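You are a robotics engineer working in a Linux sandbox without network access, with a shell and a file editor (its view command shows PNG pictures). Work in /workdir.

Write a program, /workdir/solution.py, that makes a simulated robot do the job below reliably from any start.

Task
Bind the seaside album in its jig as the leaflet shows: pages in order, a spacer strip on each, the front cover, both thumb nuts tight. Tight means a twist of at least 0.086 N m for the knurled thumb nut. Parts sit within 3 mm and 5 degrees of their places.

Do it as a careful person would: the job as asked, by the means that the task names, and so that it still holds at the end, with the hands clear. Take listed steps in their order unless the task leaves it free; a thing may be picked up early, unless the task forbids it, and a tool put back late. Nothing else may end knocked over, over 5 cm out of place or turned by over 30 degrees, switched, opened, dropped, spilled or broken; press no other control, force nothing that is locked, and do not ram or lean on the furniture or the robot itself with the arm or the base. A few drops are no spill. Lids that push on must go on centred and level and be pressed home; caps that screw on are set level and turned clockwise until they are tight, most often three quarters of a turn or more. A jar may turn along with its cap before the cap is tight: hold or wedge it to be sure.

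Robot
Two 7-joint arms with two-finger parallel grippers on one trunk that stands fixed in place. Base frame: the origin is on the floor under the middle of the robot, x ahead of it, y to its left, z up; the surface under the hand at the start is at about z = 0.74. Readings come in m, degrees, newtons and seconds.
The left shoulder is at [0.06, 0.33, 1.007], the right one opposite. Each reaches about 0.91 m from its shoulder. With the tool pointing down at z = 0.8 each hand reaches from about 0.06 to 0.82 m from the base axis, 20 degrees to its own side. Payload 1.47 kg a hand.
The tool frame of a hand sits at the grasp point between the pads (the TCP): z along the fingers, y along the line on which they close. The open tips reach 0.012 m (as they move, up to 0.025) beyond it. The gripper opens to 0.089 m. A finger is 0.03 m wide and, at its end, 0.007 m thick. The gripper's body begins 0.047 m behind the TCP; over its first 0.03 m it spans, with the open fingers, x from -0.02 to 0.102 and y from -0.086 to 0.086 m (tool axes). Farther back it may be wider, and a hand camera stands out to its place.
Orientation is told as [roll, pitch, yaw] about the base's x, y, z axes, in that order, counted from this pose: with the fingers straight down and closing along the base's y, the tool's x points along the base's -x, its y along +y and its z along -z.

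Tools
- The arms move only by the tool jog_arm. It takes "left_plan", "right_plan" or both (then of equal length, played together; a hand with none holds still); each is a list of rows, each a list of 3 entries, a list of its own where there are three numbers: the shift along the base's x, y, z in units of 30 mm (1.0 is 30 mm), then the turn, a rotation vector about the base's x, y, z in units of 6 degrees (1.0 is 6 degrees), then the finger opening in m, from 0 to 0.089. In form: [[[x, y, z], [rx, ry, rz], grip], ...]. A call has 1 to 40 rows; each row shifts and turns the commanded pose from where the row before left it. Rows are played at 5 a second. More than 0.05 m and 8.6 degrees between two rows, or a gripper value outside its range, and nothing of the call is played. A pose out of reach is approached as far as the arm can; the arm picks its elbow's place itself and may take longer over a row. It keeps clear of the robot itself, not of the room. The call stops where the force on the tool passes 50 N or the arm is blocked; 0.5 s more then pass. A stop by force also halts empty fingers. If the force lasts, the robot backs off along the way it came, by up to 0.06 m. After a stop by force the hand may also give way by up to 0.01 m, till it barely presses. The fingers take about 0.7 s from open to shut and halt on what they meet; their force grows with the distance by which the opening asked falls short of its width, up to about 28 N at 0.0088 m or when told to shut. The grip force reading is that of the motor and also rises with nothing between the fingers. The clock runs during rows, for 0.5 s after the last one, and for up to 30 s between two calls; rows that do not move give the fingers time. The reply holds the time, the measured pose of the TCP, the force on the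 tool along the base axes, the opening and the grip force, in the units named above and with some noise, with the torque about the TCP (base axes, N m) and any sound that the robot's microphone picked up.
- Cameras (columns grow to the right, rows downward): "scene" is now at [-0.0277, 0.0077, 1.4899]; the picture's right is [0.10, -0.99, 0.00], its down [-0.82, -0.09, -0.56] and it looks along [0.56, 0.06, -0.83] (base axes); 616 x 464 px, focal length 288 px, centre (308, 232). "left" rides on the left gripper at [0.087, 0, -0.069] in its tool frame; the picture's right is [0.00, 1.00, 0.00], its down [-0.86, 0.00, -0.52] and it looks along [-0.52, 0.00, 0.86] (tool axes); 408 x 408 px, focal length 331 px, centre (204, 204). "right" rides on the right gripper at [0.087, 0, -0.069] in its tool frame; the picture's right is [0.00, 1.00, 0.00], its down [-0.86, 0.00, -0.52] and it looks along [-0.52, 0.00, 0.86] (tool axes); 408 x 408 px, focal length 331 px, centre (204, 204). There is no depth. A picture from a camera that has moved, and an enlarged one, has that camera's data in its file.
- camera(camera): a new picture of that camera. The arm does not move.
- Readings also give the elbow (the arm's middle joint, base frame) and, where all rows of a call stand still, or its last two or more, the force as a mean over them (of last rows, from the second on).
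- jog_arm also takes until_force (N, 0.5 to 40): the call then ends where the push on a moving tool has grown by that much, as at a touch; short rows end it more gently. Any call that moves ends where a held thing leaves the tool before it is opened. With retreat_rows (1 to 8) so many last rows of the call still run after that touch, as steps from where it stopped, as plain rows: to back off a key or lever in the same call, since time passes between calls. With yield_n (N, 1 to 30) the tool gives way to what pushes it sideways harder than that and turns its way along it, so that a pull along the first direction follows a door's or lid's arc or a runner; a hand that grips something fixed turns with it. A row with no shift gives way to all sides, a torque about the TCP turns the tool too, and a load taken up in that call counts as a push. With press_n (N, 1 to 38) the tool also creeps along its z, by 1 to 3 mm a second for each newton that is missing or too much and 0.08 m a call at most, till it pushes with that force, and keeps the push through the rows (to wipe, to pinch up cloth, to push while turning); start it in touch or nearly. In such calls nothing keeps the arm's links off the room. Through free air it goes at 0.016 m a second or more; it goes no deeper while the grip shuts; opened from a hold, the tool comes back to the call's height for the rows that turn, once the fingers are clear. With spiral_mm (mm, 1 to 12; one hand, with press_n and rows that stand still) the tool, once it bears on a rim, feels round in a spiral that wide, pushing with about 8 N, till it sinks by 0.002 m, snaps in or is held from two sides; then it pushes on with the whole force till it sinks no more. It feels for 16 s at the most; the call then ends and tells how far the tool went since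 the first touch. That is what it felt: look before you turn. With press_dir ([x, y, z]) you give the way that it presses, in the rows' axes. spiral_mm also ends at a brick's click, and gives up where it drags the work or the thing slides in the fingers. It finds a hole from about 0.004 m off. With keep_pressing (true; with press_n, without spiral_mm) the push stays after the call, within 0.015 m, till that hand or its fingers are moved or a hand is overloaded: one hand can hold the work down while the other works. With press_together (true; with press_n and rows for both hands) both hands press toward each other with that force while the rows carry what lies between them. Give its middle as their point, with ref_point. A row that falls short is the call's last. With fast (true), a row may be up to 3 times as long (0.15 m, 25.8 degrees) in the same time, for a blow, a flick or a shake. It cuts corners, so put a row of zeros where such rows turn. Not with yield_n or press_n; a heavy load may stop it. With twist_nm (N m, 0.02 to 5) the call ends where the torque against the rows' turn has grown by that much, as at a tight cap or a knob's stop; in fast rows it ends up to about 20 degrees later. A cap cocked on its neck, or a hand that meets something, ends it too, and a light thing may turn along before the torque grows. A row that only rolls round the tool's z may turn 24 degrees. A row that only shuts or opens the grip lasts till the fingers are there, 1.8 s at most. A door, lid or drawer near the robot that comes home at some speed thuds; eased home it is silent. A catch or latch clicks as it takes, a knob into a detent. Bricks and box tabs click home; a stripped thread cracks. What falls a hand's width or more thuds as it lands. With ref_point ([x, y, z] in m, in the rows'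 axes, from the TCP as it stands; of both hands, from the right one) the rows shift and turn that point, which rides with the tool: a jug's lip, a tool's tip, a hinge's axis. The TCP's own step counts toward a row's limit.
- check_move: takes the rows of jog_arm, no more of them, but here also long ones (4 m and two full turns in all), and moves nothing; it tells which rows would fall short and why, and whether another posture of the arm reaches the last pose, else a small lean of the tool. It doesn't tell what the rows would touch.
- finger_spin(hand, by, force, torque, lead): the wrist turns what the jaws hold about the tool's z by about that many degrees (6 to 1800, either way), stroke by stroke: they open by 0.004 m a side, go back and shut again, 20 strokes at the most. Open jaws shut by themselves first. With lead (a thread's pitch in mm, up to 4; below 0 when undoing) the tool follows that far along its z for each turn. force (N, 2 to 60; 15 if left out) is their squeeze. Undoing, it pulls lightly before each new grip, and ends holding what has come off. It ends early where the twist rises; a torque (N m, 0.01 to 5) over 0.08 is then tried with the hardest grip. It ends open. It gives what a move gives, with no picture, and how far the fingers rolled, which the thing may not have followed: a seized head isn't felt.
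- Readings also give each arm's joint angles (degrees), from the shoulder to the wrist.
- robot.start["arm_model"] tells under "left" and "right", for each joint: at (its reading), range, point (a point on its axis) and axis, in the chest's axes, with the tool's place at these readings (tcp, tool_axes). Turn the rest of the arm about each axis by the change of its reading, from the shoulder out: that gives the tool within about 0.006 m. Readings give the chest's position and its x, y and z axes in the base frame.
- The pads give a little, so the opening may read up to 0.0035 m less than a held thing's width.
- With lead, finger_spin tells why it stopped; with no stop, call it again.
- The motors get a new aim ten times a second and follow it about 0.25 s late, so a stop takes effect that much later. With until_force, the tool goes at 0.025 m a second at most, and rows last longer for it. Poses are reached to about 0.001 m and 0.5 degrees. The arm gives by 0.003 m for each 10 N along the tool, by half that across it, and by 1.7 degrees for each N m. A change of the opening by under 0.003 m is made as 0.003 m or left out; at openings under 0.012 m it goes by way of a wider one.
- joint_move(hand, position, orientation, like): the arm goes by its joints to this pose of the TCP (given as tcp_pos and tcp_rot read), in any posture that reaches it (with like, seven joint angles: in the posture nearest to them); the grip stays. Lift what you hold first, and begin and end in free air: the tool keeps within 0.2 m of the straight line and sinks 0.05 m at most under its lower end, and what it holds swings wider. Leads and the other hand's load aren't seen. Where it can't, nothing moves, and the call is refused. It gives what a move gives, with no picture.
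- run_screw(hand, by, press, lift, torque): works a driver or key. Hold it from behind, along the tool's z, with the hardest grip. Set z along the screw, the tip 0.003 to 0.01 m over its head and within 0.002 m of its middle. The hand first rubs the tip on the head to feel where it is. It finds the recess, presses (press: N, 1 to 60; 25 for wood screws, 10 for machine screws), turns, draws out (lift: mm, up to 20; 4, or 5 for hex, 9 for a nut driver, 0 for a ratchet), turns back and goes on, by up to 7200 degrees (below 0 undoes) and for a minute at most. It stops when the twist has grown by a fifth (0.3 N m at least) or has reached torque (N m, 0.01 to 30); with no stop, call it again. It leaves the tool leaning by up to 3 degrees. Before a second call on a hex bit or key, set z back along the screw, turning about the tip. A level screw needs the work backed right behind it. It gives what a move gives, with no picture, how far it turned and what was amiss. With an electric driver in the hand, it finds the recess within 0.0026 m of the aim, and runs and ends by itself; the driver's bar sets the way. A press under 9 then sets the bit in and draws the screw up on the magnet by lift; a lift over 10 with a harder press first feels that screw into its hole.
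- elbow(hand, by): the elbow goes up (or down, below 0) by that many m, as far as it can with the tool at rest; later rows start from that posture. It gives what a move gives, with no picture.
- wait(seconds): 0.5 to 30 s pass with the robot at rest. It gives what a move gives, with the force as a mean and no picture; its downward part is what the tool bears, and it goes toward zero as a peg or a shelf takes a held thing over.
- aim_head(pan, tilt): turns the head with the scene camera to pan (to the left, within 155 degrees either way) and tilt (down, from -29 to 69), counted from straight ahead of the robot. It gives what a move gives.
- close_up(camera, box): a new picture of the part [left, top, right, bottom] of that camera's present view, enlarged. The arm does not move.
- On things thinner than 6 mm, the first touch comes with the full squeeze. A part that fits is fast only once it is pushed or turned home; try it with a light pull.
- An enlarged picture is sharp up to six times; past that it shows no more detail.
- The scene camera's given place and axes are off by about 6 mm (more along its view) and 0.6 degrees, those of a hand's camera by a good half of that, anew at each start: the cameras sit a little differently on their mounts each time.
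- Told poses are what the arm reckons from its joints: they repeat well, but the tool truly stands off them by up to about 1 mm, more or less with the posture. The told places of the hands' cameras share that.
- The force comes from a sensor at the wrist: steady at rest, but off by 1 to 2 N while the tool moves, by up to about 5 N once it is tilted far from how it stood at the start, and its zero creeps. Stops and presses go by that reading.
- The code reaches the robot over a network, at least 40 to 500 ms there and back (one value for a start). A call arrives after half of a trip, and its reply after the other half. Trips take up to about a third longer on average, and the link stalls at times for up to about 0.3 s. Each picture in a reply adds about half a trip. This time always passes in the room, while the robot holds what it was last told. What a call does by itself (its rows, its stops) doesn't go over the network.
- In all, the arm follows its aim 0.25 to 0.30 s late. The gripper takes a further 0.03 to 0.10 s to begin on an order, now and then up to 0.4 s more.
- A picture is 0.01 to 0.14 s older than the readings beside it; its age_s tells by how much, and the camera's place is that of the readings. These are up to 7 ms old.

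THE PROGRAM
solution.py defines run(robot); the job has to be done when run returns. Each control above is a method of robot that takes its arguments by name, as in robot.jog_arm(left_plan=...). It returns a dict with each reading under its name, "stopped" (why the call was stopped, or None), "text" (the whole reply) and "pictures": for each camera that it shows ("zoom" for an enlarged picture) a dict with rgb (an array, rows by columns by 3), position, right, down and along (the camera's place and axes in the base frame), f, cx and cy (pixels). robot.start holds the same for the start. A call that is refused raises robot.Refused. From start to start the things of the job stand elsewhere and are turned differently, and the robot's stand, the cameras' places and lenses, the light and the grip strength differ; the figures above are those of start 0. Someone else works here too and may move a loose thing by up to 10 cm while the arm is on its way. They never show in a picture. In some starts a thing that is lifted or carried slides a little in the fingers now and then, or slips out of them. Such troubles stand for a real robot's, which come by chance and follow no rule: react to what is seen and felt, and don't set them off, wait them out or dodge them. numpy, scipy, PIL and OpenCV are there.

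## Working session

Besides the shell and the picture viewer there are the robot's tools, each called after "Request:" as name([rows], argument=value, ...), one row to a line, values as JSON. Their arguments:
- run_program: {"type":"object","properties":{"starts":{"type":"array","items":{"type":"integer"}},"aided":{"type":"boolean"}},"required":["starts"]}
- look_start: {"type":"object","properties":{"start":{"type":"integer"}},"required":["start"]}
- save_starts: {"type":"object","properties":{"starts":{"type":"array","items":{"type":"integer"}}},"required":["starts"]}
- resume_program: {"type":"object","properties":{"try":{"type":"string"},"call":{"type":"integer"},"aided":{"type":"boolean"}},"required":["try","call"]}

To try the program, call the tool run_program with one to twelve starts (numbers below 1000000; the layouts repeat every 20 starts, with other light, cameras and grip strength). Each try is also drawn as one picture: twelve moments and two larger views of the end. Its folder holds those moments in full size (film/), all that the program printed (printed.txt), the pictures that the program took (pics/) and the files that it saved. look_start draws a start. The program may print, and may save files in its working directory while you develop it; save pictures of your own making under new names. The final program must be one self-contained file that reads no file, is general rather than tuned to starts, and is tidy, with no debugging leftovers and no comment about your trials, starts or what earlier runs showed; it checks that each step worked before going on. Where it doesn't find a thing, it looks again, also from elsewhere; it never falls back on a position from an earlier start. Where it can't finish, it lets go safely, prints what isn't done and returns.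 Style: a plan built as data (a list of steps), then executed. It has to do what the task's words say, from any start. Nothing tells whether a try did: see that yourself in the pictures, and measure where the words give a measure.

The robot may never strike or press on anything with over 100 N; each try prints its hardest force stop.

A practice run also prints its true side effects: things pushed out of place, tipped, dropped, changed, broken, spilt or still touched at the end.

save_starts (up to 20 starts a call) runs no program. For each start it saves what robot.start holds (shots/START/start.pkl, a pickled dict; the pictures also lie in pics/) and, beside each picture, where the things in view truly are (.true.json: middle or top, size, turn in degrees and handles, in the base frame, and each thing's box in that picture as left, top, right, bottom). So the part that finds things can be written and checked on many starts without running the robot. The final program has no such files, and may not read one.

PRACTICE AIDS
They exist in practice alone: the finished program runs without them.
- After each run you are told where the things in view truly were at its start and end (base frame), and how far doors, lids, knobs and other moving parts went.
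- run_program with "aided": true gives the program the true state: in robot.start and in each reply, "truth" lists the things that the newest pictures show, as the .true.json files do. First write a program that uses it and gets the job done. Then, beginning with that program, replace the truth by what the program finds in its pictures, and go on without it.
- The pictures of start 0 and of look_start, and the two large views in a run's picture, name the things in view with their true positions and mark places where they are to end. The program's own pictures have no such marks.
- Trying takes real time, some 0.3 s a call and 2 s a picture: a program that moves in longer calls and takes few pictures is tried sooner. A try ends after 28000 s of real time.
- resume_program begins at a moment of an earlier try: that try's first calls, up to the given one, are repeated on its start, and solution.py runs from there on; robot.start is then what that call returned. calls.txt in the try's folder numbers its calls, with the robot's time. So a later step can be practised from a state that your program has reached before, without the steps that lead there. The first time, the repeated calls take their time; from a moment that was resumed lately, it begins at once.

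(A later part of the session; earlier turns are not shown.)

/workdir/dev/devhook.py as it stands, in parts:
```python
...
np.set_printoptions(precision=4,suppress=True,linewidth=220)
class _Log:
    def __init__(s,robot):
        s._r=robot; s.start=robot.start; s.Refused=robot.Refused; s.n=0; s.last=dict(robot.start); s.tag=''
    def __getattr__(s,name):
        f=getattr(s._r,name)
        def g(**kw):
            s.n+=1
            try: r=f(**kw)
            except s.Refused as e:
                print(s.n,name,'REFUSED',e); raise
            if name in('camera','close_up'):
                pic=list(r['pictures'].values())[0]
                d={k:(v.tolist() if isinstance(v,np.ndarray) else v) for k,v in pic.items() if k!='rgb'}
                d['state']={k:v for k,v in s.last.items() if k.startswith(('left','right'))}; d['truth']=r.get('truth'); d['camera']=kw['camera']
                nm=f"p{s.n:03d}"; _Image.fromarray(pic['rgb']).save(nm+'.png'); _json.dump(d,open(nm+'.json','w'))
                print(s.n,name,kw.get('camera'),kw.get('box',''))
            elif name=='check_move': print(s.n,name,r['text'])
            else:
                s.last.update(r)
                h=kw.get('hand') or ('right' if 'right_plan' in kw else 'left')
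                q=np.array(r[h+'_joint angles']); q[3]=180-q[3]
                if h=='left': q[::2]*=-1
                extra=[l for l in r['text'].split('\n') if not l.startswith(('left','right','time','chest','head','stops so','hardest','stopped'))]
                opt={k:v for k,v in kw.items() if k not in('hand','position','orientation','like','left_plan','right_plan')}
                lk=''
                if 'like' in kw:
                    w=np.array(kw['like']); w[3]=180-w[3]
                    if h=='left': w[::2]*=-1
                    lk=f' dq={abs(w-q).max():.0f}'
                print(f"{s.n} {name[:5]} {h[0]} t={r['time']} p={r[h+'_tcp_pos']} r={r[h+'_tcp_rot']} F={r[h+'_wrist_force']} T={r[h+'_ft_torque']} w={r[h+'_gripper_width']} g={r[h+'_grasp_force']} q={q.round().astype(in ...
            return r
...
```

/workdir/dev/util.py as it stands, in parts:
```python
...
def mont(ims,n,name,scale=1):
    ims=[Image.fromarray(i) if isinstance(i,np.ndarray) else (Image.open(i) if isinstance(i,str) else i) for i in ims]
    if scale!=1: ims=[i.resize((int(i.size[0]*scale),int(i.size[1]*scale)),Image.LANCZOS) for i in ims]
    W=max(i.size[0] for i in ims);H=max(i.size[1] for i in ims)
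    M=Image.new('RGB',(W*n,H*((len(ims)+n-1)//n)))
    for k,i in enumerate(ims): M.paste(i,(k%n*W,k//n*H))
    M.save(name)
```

```bash
cd /workdir; ls runs; cat runs/011_start21/printed.txt | cut -c1-200
```

```text
002_start0
003_start2
004_start18
005_start1
006_start14
007_start14
008_start14
009_start14
010_start14
011_start110
011_start131
011_start155
011_start178
011_start194
011_start21
011_start217
011_start45
011_start66
011_start87
1 jog_a l t=3.4 p=[0.3998, 0.1016, 0.9301] r=[0.1, 0.0, 90.0] F=[0.1, -0.1, 0.1] T=[0.02, 0.01, 0.0] w=0.0887 g=0.1 q=[-25, -9, -9, 47, -2, 56, 57]   
2 close_up left [115, 0, 286, 171]
3 jog_a l t=6.5 p=[0.3999, 0.1133, 0.8741] r=[0.0, 34.7, 90.0] F=[0.0, 0.5, 0.0] T=[-0.06, -0.01, 0.02] w=0.0887 g=0.2 q=[-29, -9, 9, 31, -53, 40, 112]   
4 close_up left [111, 64, 291, 244]
5 jog_a l t=9.5 p=[0.3995, 0.1014, 0.8698] r=[-0.2, 0.0, 90.1] F=[0.0, 0.0, 0.3] T=[0.0, -0.01, 0.01] w=0.0887 g=0.1 q=[-27, -3, -7, 42, 0, 45, 56]   
6 close_up left [78, 0, 320, 242]
7 jog_a l t=12.7 p=[0.3749, 0.0712, 0.8894] r=[-0.1, 0.0, 134.9] F=[0.0, 0.0, 0.0] T=[0.0, -0.02, -0.01] w=0.0887 g=0.0 q=[-27, -6, -12, 43, -2, 49, 7]   
8 close_up left [117, 47, 275, 205]
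9 jog_a l t=16.2 p=[0.3702, 0.0667, 0.9304] r=[0.1, 0.2, -179.8] F=[-0.2, -0.1, 0.0] T=[0.02, -0.03, 0.0] w=0.0887 g=0.2 q=[-24, -10, -15, 46, -3, 56, -38]   
10 close_up left [157, 32, 317, 192]
11 jog_a l t=18.8 p=[0.3652, 0.0367, 0.8699] r=[-0.1, 0.0, 180.0] F=[0.1, -0.3, 0.2] T=[0.04, 0.02, 0.0] w=0.0887 g=0.1 q=[-26, -1, -18, 45, 0, 46, -44]   
12 close_up left [68, 28, 286, 246]
13 jog_a l t=21.6 p=[0.365, 0.0365, 0.87] r=[-0.1, 0.0, 180.0] F=[0.0, -0.2, 0.0] T=[0.04, 0.0, 0.0] w=0.0 g=22.5 q=[-26, -1, -18, 45, 0, 46, -44]   
14 jog_a l t=23.5 p=[0.4003, 0.0464, 0.8124] r=[-0.1, 0.0, 180.0] F=[0.2, -0.2, 0.3] T=[0.03, 0.03, 0.0] w=0.0 g=22.8 q=[-24, 10, -16, 46, 5, 37, -43]   
15 jog_a l t=27.2 p=[0.4004, 0.0461, 0.8025] r=[-0.1, 0.0, 180.0] F=[0.0, -0.2, 0.4] T=[0.03, 0.01, 0.01] w=0.0 g=21.6 q=[-24, 11, -16, 46, 5, 35, -44] {'until_force': 4} STOP stopped in row 13 (left 
16 wait l t=28.7 p=[0.4004, 0.0461, 0.8025] r=[-0.1, 0.0, 180.0] F=[0.2, -0.1, 0.2] T=[0.02, 0.02, 0.01] w=0.0 g=22.1 q=[-24, 11, -16, 46, 5, 35, -44] {'seconds': 0.5}  
17 jog_a l t=31.8 p=[0.3296, 0.0851, 0.7896] r=[-0.1, 0.0, 180.0] F=[0.2, -0.2, 0.1] T=[0.03, 0.03, 0.01] w=0.0 g=22.5 q=[-24, 1, -18, 29, 1, 29, -43]   
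18 jog_a l t=36.6 p=[0.3298, 0.0851, 0.7734] r=[-0.1, 0.0, 180.0] F=[0.2, -0.1, 0.4] T=[0.03, 0.03, 0.0] w=0.0 g=22.9 q=[-24, 4, -18, 29, 3, 26, -44] {'until_force': 4} STOP stopped in row 19 (left ha
19 wait l t=38.0 p=[0.3298, 0.0852, 0.7734] r=[-0.1, 0.0, 180.0] F=[0.1, -0.3, 0.3] T=[0.06, 0.02, 0.0] w=0.0 g=23.0 q=[-24, 4, -18, 29, 3, 26, -44] {'seconds': 0.5}  
20 jog_a l t=40.1 p=[0.3304, 0.0855, 0.8806] r=[0.2, 0.0, 179.9] F=[0.0, -0.1, 0.1] T=[0.02, 0.01, 0.0] w=0.0 g=22.4 q=[-24, -14, -18, 34, -6, 47, -38]   
21 jog_a l t=42.1 p=[0.3304, 0.0853, 0.8804] r=[0.1, 0.0, 179.9] F=[0.0, 0.0, 0.0] T=[0.0, 0.01, -0.01] w=0.0876 g=0.1 q=[-24, -14, -18, 34, -6, 47, -38]   
22 jog_a l t=44.6 p=[0.4201, 0.2008, 0.9603] r=[0.2, -0.1, 180.0] F=[0.0, 0.0, 0.0] T=[0.01, 0.01, 0.0] w=0.0876 g=0.1 q=[-15, -16, -4, 45, -2, 61, -18]   
23 camera left 
24 jog_a l t=47.7 p=[0.42, 0.1201, 0.8401] r=[0.1, -0.1, 179.9] F=[0.0, -0.1, 0.1] T=[0.03, 0.0, 0.02] w=0.0876 g=0.0 q=[-19, 2, -11, 42, 0, 40, -30]   
25 close_up left [78, 60, 322, 304]
26 jog_a l t=51.1 p=[0.31, 0.1804, 0.94] r=[0.1, 0.0, 179.9] F=[0.1, -0.1, 0.0] T=[0.02, 0.02, 0.0] w=0.0876 g=0.0 q=[-21, -35, -9, 28, -6, 62, -26]   
27 camera left 
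28 camera left 
29 jog_a l t=54.9 p=[0.2947, 0.1408, 0.8402] r=[0.1, -0.1, 179.9] F=[-0.1, 0.1, 0.3] T=[-0.02, -0.01, 0.0] w=0.0876 g=0.0 q=[-24, -21, -16, 20, -9, 40, -32]   
30 close_up left [154, 149, 250, 245]
31 jog_a l t=58.6 p=[0.3398, 0.3407, 0.9605] r=[0.2, -0.1, 179.9] F=[0.1, 0.1, 0.2] T=[-0.02, 0.01, 0.0] w=0.0876 g=0.1 q=[-8, -39, 9, 29, 6, 68, -3]   
32 camera scene 
33 close_up scene [177, 84, 355, 218]
34 joint r t=64.4 p=[0.4149, -0.0524, 1.0358] r=[-5.2, -1.3, -166.2] F=[0.3, 0.0, 0.1] T=[0.0, 0.03, -0.01] w=0.0887 g=0.2 q=[-18, -10, 50, 68, 13, 74, 14] dq=2   
35 joint r t=68.2 p=[0.3697, 0.0459, 0.9599] r=[0.2, -0.2, -0.1] F=[-0.1, -0.1, 0.1] T=[0.01, -0.02, 0.0] w=0.0887 g=0.1 q=[-22, 13, 77, 66, -15, 64, -118] dq=1   
36 close_up right [145, 127, 259, 241]
37 jog_a r t=72.0 p=[0.3696, -0.2196, 0.96] r=[-0.1, 0.2, 0.1] F=[0.0, 0.0, 0.0] T=[0.01, 0.0, 0.0] w=0.0887 g=0.1 q=[-95, 50, 127, 39, -38, 78, -126]   
38 camera right 
39 jog_a r t=74.4 p=[0.3305, -0.2592, 0.9601] r=[-0.1, 0.1, 0.1] F=[0.3, -0.1, 0.1] T=[0.02, 0.05, -0.01] w=0.0887 g=0.1 q=[-104, 60, 134, 32, -39, 84, -127]   
40 camera right 
cpu 1.9
```

```bash
cd /workdir/dev; python3 - <<'EOF'
h=open('devhook.py').read()
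h=h.replace("class _Log:","_lf=open('log.txt','w')\n_print=print\ndef _lp(*a): _print(*a,file=_lf,flush=True)\ndef print(*a,**k): _print(*a,**k); _lp('>>',*a)\nclass _Log:")
a,b=h.split("class _Log:")
b=b.replace("print(s.n","_lp(s.n").replace('print(f"{s.n}','_lp(f"{s.n}')
open('devhook.py','w').write(a+"class _Log:"+b)
import util,glob
ims=[]
for st in (21,66,110,155,178,217):
    d=f'/workdir/runs/011_start{st}/'
    ims+=[d+f'p{n:03d}.png' for n in (2,4,6,8,10,12,25,30)]
util.mont(ims,8,'/workdir/view/b.png',0.58)
EOF
```

```text
(no output)
```

View /workdir/view/b.png

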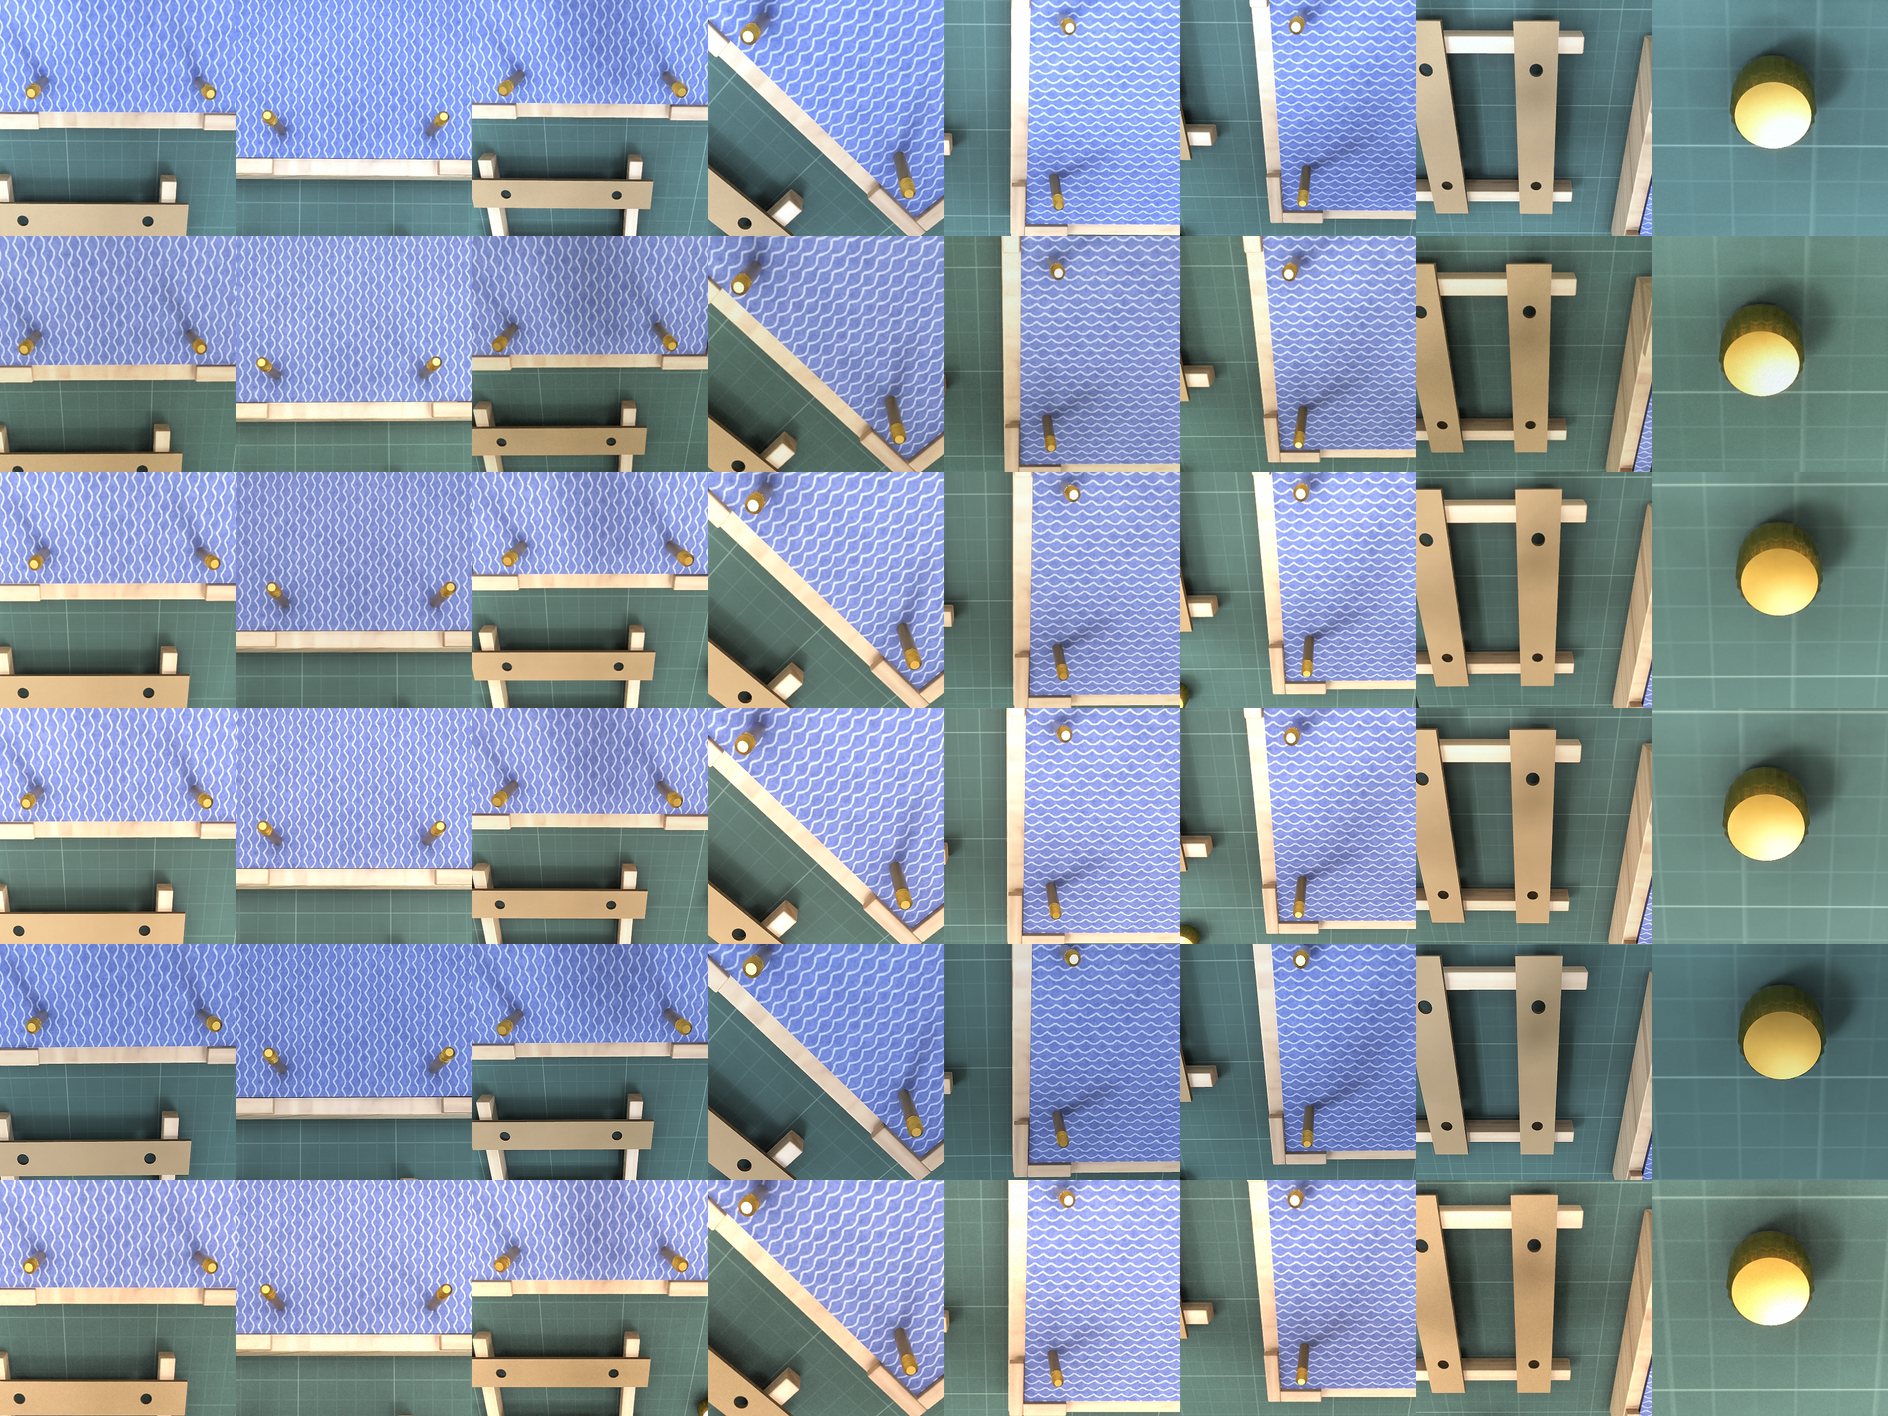

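```bash
cd /workdir; ls; ls dev runs view | head -120; wc -l dev/*.py
```

```text
dev
pics
runs
shots
solution.py
start0
view
dev:
coll.py
devhook.py
e1.py
e2.py
e3.py
e4.py
e5.py
e6.py
e7.py
kin.py
lib0.py
mock.py
ov.py
p0_head.py
p1_geom.py
p2_arm.py
p3_pic.py
scan.py
scan2.py
scan3.py
t1.py
t2.py
t3.py
util.py

runs:
002_start0
003_start2
004_start18
005_start1
006_start14
007_start14
008_start14
009_start14
010_start14
011_start110
011_start131
011_start155
011_start178
011_start194
011_start21
011_start217
011_start45
011_start66
011_start87

view:
a.png
b.png
f1.png
g1.png
h1.png
scenes0.png
scenes1.png
   43 dev/coll.py
   46 dev/devhook.py
   29 dev/e1.py
   14 dev/e2.py
   36 dev/e3.py
   29 dev/e4.py
   62 dev/e5.py
   65 dev/e6.py
   31 dev/e7.py
   66 dev/kin.py
   61 dev/lib0.py
   26 dev/mock.py
   14 dev/ov.py
   12 dev/p0_head.py
  184 dev/p1_geom.py
  199 dev/p2_arm.py
   28 dev/p3_pic.py
   35 dev/scan.py
   24 dev/scan2.py
   18 dev/scan3.py
   21 dev/t1.py
   18 dev/t2.py
    9 dev/t3.py
   34 dev/util.py
 1104 total
```

```bash
cd /workdir/dev; cat p0_head.py p1_geom.py p2_arm.py p3_pic.py
```

```text
"""Bind the seaside album: pages in the leaflet's order, a spacer on each, the cover, two nuts.

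The right hand takes the pages from the rack by their faces and threads them on the posts
while the left hand's camera watches. The left hand adds the spacer strips and the nuts.
All lengths are in metres and all angles in degrees, except joint values (radians).
"""
import cv2
import numpy as np
from scipy import ndimage
from scipy.optimize import least_squares, linear_sum_assignment
from scipy.spatial.transform import Rotation

# ---------------------------------------------------------------------------------------------
# Poses

UP = np.array([0.0, 0.0, 1.0])
TOOL_DOWN = np.diag([-1.0, 1.0, -1.0])


class Trouble(Exception):
    """A step cannot be done."""


def rot(axis, degrees):
    return Rotation.from_euler(axis, degrees, degrees=True).as_matrix()


def pose(position=(0, 0, 0), axes=np.eye(3)):
    matrix = np.eye(4)
    matrix[:3, :3], matrix[:3, 3] = axes, position
    return matrix


def apply(frame, points):
    return np.asarray(points, float) @ frame[:3, :3].T + frame[:3, 3]


def shifted(frame, by):
    return pose(frame[:3, 3] + by, frame[:3, :3])


def hand_down(position, yaw):
    return pose(position, rot("z", yaw) @ TOOL_DOWN)


def difference(start, goal):
    """The shift and the rotation vector (degrees) that lead from one pose to another."""
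    turn = Rotation.from_matrix(goal[:3, :3] @ start[:3, :3].T)
    return goal[:3, 3] - start[:3, 3], turn.as_rotvec(degrees=True)


def heading(vector):
    return np.degrees(np.arctan2(vector[1], vector[0]))


def length(vector):
    return float(np.linalg.norm(vector))


# ---------------------------------------------------------------------------------------------
# The arms' kinematics and bulk. The robot keeps clear of itself but not of the room, so the
# postures are chosen here.

LINK_OFFSETS = np.array([[0, 0, 0], [0, 0, 0], [0, -0.293, 0], [0.0525, 0, 0],
                         [0.0775, -0.3425, 0], [0, 0, 0], [0.076, 0.097, 0]])
LINK_TWISTS = [rot("x", angle) for angle in (0, -90, 90, 90, 90, 90, -90)]
FLANGE_TO_TCP = 0.15
JOINT_LOW = np.radians([-175, -116, -175, -1, -175, -95, -175])
JOINT_HIGH = np.radians([175, 118, 175, 183, 175, 178, 175])

# Balls that cover the arm: link, centre in that link's frame, radius.
BALLS = np.array([
    (0, 0, 0, -0.22, 0.055), (0, 0, 0, -0.15, 0.05), (1, 0, 0, -0.08, 0.048), (1, 0, 0, 0, 0.05),
    (2, 0, 0, 0.085, 0.048), (2, 0, -0.06, 0.085, 0.046), (2, 0, -0.12, 0.08, 0.046),
    (2, 0, -0.115, 0, 0.05), (2, 0, -0.18, 0, 0.047),
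    (3, 0, 0, -0.06, 0.045), (3, 0.015, 0, 0, 0.047), (3, 0.0525, 0, 0, 0.047),
    (4, 0, 0, 0.07, 0.045), (4, 0.06, -0.07, 0.055, 0.045), (4, 0.0775, -0.085, 0, 0.048),
    (4, 0.0775, -0.15, 0, 0.043),
    (5, 0, 0, -0.14, 0.04), (5, 0, 0.04, -0.08, 0.036), (5, 0, 0.058, -0.04, 0.036),
    (5, 0, 0.058, 0, 0.036),
    (6, 0, 0, 0.02, 0.046), (6, 0.04, 0, 0.005, 0.043), (6, 0.076, -0.003, 0, 0.043),
    (6, 0.076, 0.06, 0, 0.041),
    (7, 0, 0, 0.02, 0.042), (7, 0, 0.022, 0.065, 0.036), (7, 0, -0.022, 0.065, 0.036),
    (7, -0.05, 0, 0.05, 0.024), (7, 0.06, 0, 0.05, 0.016), (7, 0.087, 0, 0.078, 0.025),
    (7, 0, 0.055, 0.095, 0.028), (7, 0, -0.055, 0.095, 0.028), (7, 0, 0.02, 0.15, 0.03),
    (7, 0, -0.02, 0.15, 0.03)])
BALL_LINK, BALL_CENTRE, BALL_RADIUS = BALLS[:, 0].astype(int), BALLS[:, 1:4], BALLS[:, 4]
BALL_PAIRS = np.nonzero((BALL_LINK[None] - BALL_LINK[:, None] >= 3) & (BALL_LINK[None] >= 5))


def link_frames(shoulder, postures):
    """Origins and axes of the base and the seven links, for rows of joint values."""
    count = len(postures)
    origins, axes = [np.tile(shoulder, (count, 1))], [np.tile(np.eye(3), (count, 1, 1))]
    for offset, twist, angle in zip(LINK_OFFSETS, LINK_TWISTS, postures.T):
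        origins.append(origins[-1] + axes[-1] @ offset)
        axes.append(axes[-1] @ twist @ Rotation.from_rotvec(np.outer(angle, UP)).as_matrix())
    return np.stack(origins, 1), np.stack(axes, 1)


def tool_poses(shoulder, postures):
    origins, axes = link_frames(shoulder, postures)
    return [pose(o + a[:, 2] * FLANGE_TO_TCP, a) for o, a in zip(origins[:, 7], axes[:, 7])]


def ball_centres(shoulder, postures):
    origins, axes = link_frames(shoulder, postures)
    return origins[:, BALL_LINK] + np.einsum("nkij,kj->nki", axes[:, BALL_LINK], BALL_CENTRE)


def postures_for(shoulder, goal):
    """All postures that put the tool at a pose, for a range of values of the last joint."""
    upper, fore = LINK_OFFSETS[3] + [0, 0, 0.293], LINK_OFFSETS[4]
    flange = goal[:3, 3] - goal[:3, 2] * FLANGE_TO_TCP - shoulder
    found = []
    for q7 in np.radians(np.arange(-170, 171, 4)):
        link6 = goal[:3, :3] @ rot("z", -np.degrees(q7)) @ LINK_TWISTS[6].T
        wrist = flange - link6 @ LINK_OFFSETS[6]
        bend = (upper @ upper + fore @ fore - wrist @ wrist) / (2 * length(upper) * length(fore))
        if abs(bend) > 1:
            continue
        q4 = np.arccos(bend) - np.arctan2(upper[0], upper[2]) - np.arctan2(fore[0], -fore[1])
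        elbow = LINK_TWISTS[3] @ rot("z", np.degrees(q4))
        reach, forearm = (upper + elbow @ fore) / length(wrist), -elbow[:, 1]
        plane = np.column_stack([reach, np.cross([0, 1, 0], reach), [0, 1, 0]])
        ahead = wrist / length(wrist)
        side = np.cross(ahead, [0.1, 0.2, 1])
        side /= length(side)
        third = np.cross(ahead, side)
        # The arm's plane swings about the shoulder-wrist line till joints 5 and 6 are square.
        swing = (forearm @ plane[:, 1]) * np.array([side @ link6[:, 2], third @ link6[:, 2]])
        needed = -(forearm @ reach) * (ahead @ link6[:, 2])
        if length(swing) <= abs(needed):
            continue
        for sign in (1, -1):
            angle = np.arctan2(swing[1], swing[0]) + sign * np.arccos(needed / length(swing))
            across = side * np.cos(angle) + third * np.sin(angle)
            link3 = np.column_stack([ahead, across, np.cross(ahead, across)]) @ plane.T
            rest = (link3 @ elbow @ LINK_TWISTS[4]).T @ link6
            q5, q6 = np.arctan2(rest[0, 2], -rest[1, 2]), np.arctan2(rest[2, 0], rest[2, 1])
            for lean in (1, -1):
                q1 = np.arctan2(lean * link3[1, 2], lean * link3[0, 2])
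                q2 = lean * np.arccos(np.clip(link3[2, 2], -1, 1))
                q3 = np.arctan2(lean * link3[2, 1], -lean * link3[2, 0])
                found.append([q1, q2, q3, q4, q5, q6, q7])
    found = np.reshape(found, (-1, 7))
    return found[np.all((found > JOINT_LOW) & (found < JOINT_HIGH), axis=1)]


def follow(shoulder, postures, poses):
    """The postures (start, step, joint) that straight moves through these poses lead to."""
    track, here = [postures], tool_poses(shoulder, postures[:1])[0]
    for goal in poses:
        shift, turn = difference(here, goal)
        steps = int(max(length(shift) / 0.02, length(turn) / 6)) + 1
        for part in np.arange(1, steps + 1) / steps:
            aim = Rotation.from_rotvec(turn * part, degrees=True).as_matrix() @ here[:3, :3]
            for _ in range(2):
                origins, axes = link_frames(shoulder, postures)
                tcp, spin = origins[:, 7] + axes[:, 7, :, 2] * FLANGE_TO_TCP, axes[:, 1:, :, 2]
                rates = np.concatenate([np.cross(spin, tcp[:, None] - origins[:, 1:]), spin], 2)
                askew = Rotation.from_matrix(aim @ axes[:, 7].transpose(0, 2, 1)).as_rotvec()
                error = np.hstack([here[:3, 3] + shift * part - tcp, askew])[..., None]
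                normal = rates.transpose(0, 2, 1) @ rates + 1e-5 * np.eye(6)
                postures = postures + (rates @ np.linalg.solve(normal, error))[..., 0]
            track.append(postures)
        here = goal
    return np.stack(track, 1)


class Room:
    """What the arms must keep clear of: bench, side wall, head and boxes round the things."""

    HEAD = [(np.eye(4), (-0.12, -0.03, 0), (-0.06, 0.03, 1.6)),
            (np.eye(4), (-0.13, -0.08, 1.4), (0.03, 0.08, 1.6))]

    def __init__(self, wall_y):
        self.wall_y = wall_y
        self.boxes = {}

    def gaps(self, centres, at_work):
        """Gap of each ball. A hand at work may come close to the bench and to the parts."""
        def to_boxes(boxes):
            gap = np.full(centres.shape[:2], np.inf)
            for frame, low, high in boxes:
                local = apply(np.linalg.inv(frame), centres)
                outside = np.maximum(np.maximum(low - local, local - high), 0)
                gap = np.minimum(gap, np.linalg.norm(outside, axis=2))
            return gap

        near = np.minimum(centres[..., 2] - BENCH_Z, to_boxes(self.boxes.values()))
        near[:, (BALL_LINK < 2) | (at_work & (BALL_LINK == 7))] = np.inf
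        far = np.minimum(centres[..., 1] - self.wall_y, to_boxes(self.HEAD))
        return np.minimum(near, far) - BALL_RADIUS


# ---------------------------------------------------------------------------------------------
# Moving an arm

FULLY_OPEN = 0.088


class Arm:
    def __init__(self, robot, side, readings, room):
        self.robot, self.side, self.readings, self.room = robot, side, readings, room
        self.other = None
        self.opening = min(self.width, FULLY_OPEN)
        shoulder = robot.start["arm_model"][side]["point"][0]
        self.shoulder = np.add(shoulder, robot.start["chest position"])
        mirror = -1 if side == "left" else 1
        self.joint_signs = np.array([mirror, 1, mirror, -1, mirror, 1, mirror])
        self.joint_zeros = np.array([0, 0, 0, 180, 0, 0, 0])
        self.mount = np.linalg.inv(self.pose) @ Picture(robot.start["pictures"][side]).frame
        self.aim = self.pose
        self.random = np.random.default_rng(0)

    @property
    def pose(self):
        angles = self.readings[self.side + "_tcp_rot"]
        return pose(self.readings[self.side + "_tcp_pos"], rot("xyz", angles) @ TOOL_DOWN)

    @property
    def posture(self):
        told = np.array(self.readings[self.side + "_joint angles"])
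        return np.radians(self.joint_zeros + self.joint_signs * told)

    @property
    def width(self):
        return self.readings[self.side + "_gripper_width"]

    @property
    def force(self):
        return np.array(self.readings[self.side + "_wrist_force"])

    @property
    def torque(self):
        return np.array(self.readings[self.side + "_ft_torque"])

    def call(self, control, **arguments):
        reply = getattr(self.robot, control)(**arguments)
        self.readings.update(reply)
        if control != "wait":
            self.aim = self.pose
        return reply

    # Straight moves

    def rows(self, poses, step):
        rows, here = [], self.aim
        for goal in poses:
            shift, turn = difference(here, goal)
            count = int(max(length(shift) / step, length(turn) / min(8, 400 * step))) + 1
            rows += [[list(shift / count / 0.03), list(turn / count / 6), self.opening]] * count
            here = goal
        return rows

    def play(self, poses, step, rest, **guards):
        """Plays straight moves and then rows at rest; tells why they were stopped, or None."""
        goal = poses[-1] if poses else self.aim
        rows = self.rows(poses, step) + [[[0, 0, 0], [0, 0, 0], self.opening]] * rest
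        for first in range(0, len(rows), 40):
            reply = self.call("jog_arm", **{self.side + "_plan": rows[first:first + 40]}, **guards)
            if reply["stopped"]:
                return reply["stopped"]
        shift, turn = difference(self.pose, goal)
        if length(shift) < 0.004 and length(turn) < 2:
            self.aim = goal
        return None

    def move(self, *poses, step=0.03):
        stopped = self.play(poses, step, 1)
        if stopped:
            raise Trouble(f"the {self.side} arm was stopped: {stopped}")

    def feel(self, goal, force, step=0.001):
        """Moves slowly toward a pose; True if a touch of that force ended the move."""
        return bool(self.play([goal], step, 1, until_force=force))

    def grip(self, opening):
        self.opening = opening
        self.play([], 0, 2)
        return self.width

    # Moves by the joints

    def margins(self, postures, at_work=False):
        """For each posture, the least gap to the room, to the robot and to the joints' ends."""
        centres = ball_centres(self.shoulder, postures)
        first, second = BALL_PAIRS
        own = np.linalg.norm(centres[:, first] - centres[:, second], axis=2)
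        own -= BALL_RADIUS[first] + BALL_RADIUS[second]
        theirs = ball_centres(self.other.shoulder, self.other.posture[None])[0]
        square = (centres ** 2).sum(2)[..., None] + (theirs ** 2).sum(1) - 2 * centres @ theirs.T
        other = (np.sqrt(abs(square)) - BALL_RADIUS).min(2) - BALL_RADIUS
        ends = 0.4 * np.minimum(postures - JOINT_LOW, JOINT_HIGH - postures)
        return np.hstack([self.room.gaps(centres, at_work), own, other, ends]).min(1)

    def track_margins(self, postures, poses):
        """The least margin along straight moves through the poses, from each posture."""
        track = follow(self.shoulder, postures, poses)
        margins = np.array([self.margins(one, at_work=True).min() for one in track])
        jerk = abs(np.diff(track, axis=1)).max(axis=(1, 2), initial=0)
        return np.minimum(margins, 0.2 * (np.radians(30) - jerk))

    def best_postures(self, goal, onward):
        """Postures at a pose from which the onward poses can be followed, the best first."""
        postures = postures_for(self.shoulder, goal)
        if len(postures):
            postures = postures[self.margins(postures, at_work=True) > 0.005]
        if not len(postures):
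            return postures
        margins = self.track_margins(postures, onward)
        elbow_height = link_frames(self.shoulder, postures)[0][:, 4, 2]
        upright = np.maximum(np.radians(10) - abs(postures[:, 1]), 0)
        way = np.linalg.norm(postures - self.posture, axis=1)
        merit = np.minimum(margins, 0.05) + 0.03 * elbow_height - 0.002 * way - 0.05 * upright
        order = np.argsort(-merit)
        return postures[order[margins[order] > 0.005]]

    def is_free(self, start, end, least):
        """Whether the straight line in joint space keeps the margin, or no less than its ends."""
        parts = np.linspace(0, 1, int(abs(end - start).max() / 0.04) + 2)
        margins = self.margins(start + np.outer(parts, end - start))
        return margins.min() >= min(least, margins[0] - 0.001, margins[-1] - 0.001)

    def route(self, start, end):
        """Postures to pass on a free way from start to end, or None."""
        for least in (0.04, 0.02, 0.008):
            if self.is_free(start, end, least):
                return [end]
            for count in (1, 2):
                parts = np.arange(1, count + 1)[:, None] / (count + 1)
                for spread in np.linspace(0.15, 1.0, 150):
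                    way = start + parts * (end - start) + self.random.normal(0, spread, (count, 7))
                    legs = zip([start, *way], [*way, end])
                    if (self.margins(way).min() > least and abs(way[:, 1]).min() > 0.17
                            and all(self.is_free(a, b, least) for a, b in legs)):
                        return [*way, end]
        return None

    def swing(self, end):
        """Goes by the joints to a posture, in legs on which the tool keeps near a straight line."""
        start = self.posture
        poses = tool_poses(self.shoulder, np.linspace(start, end, 13))
        points = np.array([one[:3, 3] for one in poses])
        bow = np.linalg.norm(points - np.linspace(points[0], points[-1], 13), axis=1).max()
        sag = min(points[0, 2], points[-1, 2]) - points[:, 2].min()
        if bow > 0.16 or sag > 0.04:
            self.swing((start + end) / 2)
            return self.swing(end)
        angles = Rotation.from_matrix(poses[-1][:3, :3] @ TOOL_DOWN).as_euler("xyz", degrees=True)
        like = (np.degrees(end) - self.joint_zeros) * self.joint_signs
        reply = self.call("joint_move", hand=self.side, position=list(points[-1]),
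                          orientation=list(angles), like=list(like))
        if reply["stopped"]:
            raise Trouble(f"the {self.side} arm was stopped: {reply['stopped']}")

    def reach(self, goal, onward=()):
        """Goes through free air to a pose, in a posture that suits the straight moves to come."""
        for attempt in range(4):
            way = None
            for end in self.best_postures(goal, onward)[3 * attempt::3][:5]:
                way = self.route(self.posture, end)
                if way:
                    break
            if not way:
                break
            try:
                for posture in way:
                    self.swing(posture)
            except self.robot.Refused:
                continue
            if self.track_margins(self.posture[None], onward)[0] > 0.003:
                return
        raise Trouble(f"the {self.side} arm finds no free way to {goal[:3, 3].round(3)}")

    def glide(self, *poses, onward=()):
        """Straight moves where the present posture allows them, else a move by the joints."""
        if self.track_margins(self.posture[None], [*poses, *onward])[0] > 0.015:
            self.move(*poses)
        else:
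            self.reach(poses[-1], onward)

    # The hand's camera

    def look(self, at=None, margin=0.01):
        """A picture from the hand's camera; with points, an enlarged one of them."""
        frame = self.pose @ self.mount
        if at is None:
            return Picture(self.robot.camera(camera=self.side)["pictures"][self.side], frame)
        whole = Picture(self.robot.start["pictures"][self.side], frame)
        reply = self.robot.close_up(camera=self.side, box=whole.box_round(at, margin))
        return Picture(reply["pictures"]["zoom"], frame)


# ---------------------------------------------------------------------------------------------
# Pictures


class Picture:
    def __init__(self, data, frame=None):
        self.rgb = np.asarray(data["rgb"], np.float32)
        self.focal, self.centre = data["f"], np.array([data["cx"], data["cy"]])
        if frame is None:
            axes = np.column_stack([data["right"], data["down"], data["along"]])
            frame = pose(data["position"], Rotation.from_matrix(axes).as_matrix())
        self.frame = frame

    def project(self, points):
        local = apply(np.linalg.inv(self.frame), points)
        return self.centre + self.focal * local[..., :2] / np.maximum(local[..., 2:], 1e-3)

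    def box_round(self, points, margin):
        """The box, of the picture's own shape, that shows these points with a margin."""
        points = np.atleast_2d(points)
        size = np.array(self.rgb.shape[1::-1])
        pixels = self.project(points)
        pad = self.focal * margin / length(points.mean(0) - self.frame[:3, 3])
        span = size * np.clip(((np.ptp(pixels, axis=0) + 2 * pad) / size).max(), 1 / 6, 0.95)
        corner = np.clip((pixels.min(0) + pixels.max(0) - span) / 2, 0, size - span)
        return [int(value) for value in (*corner, *(corner.astype(int) + span))]
```

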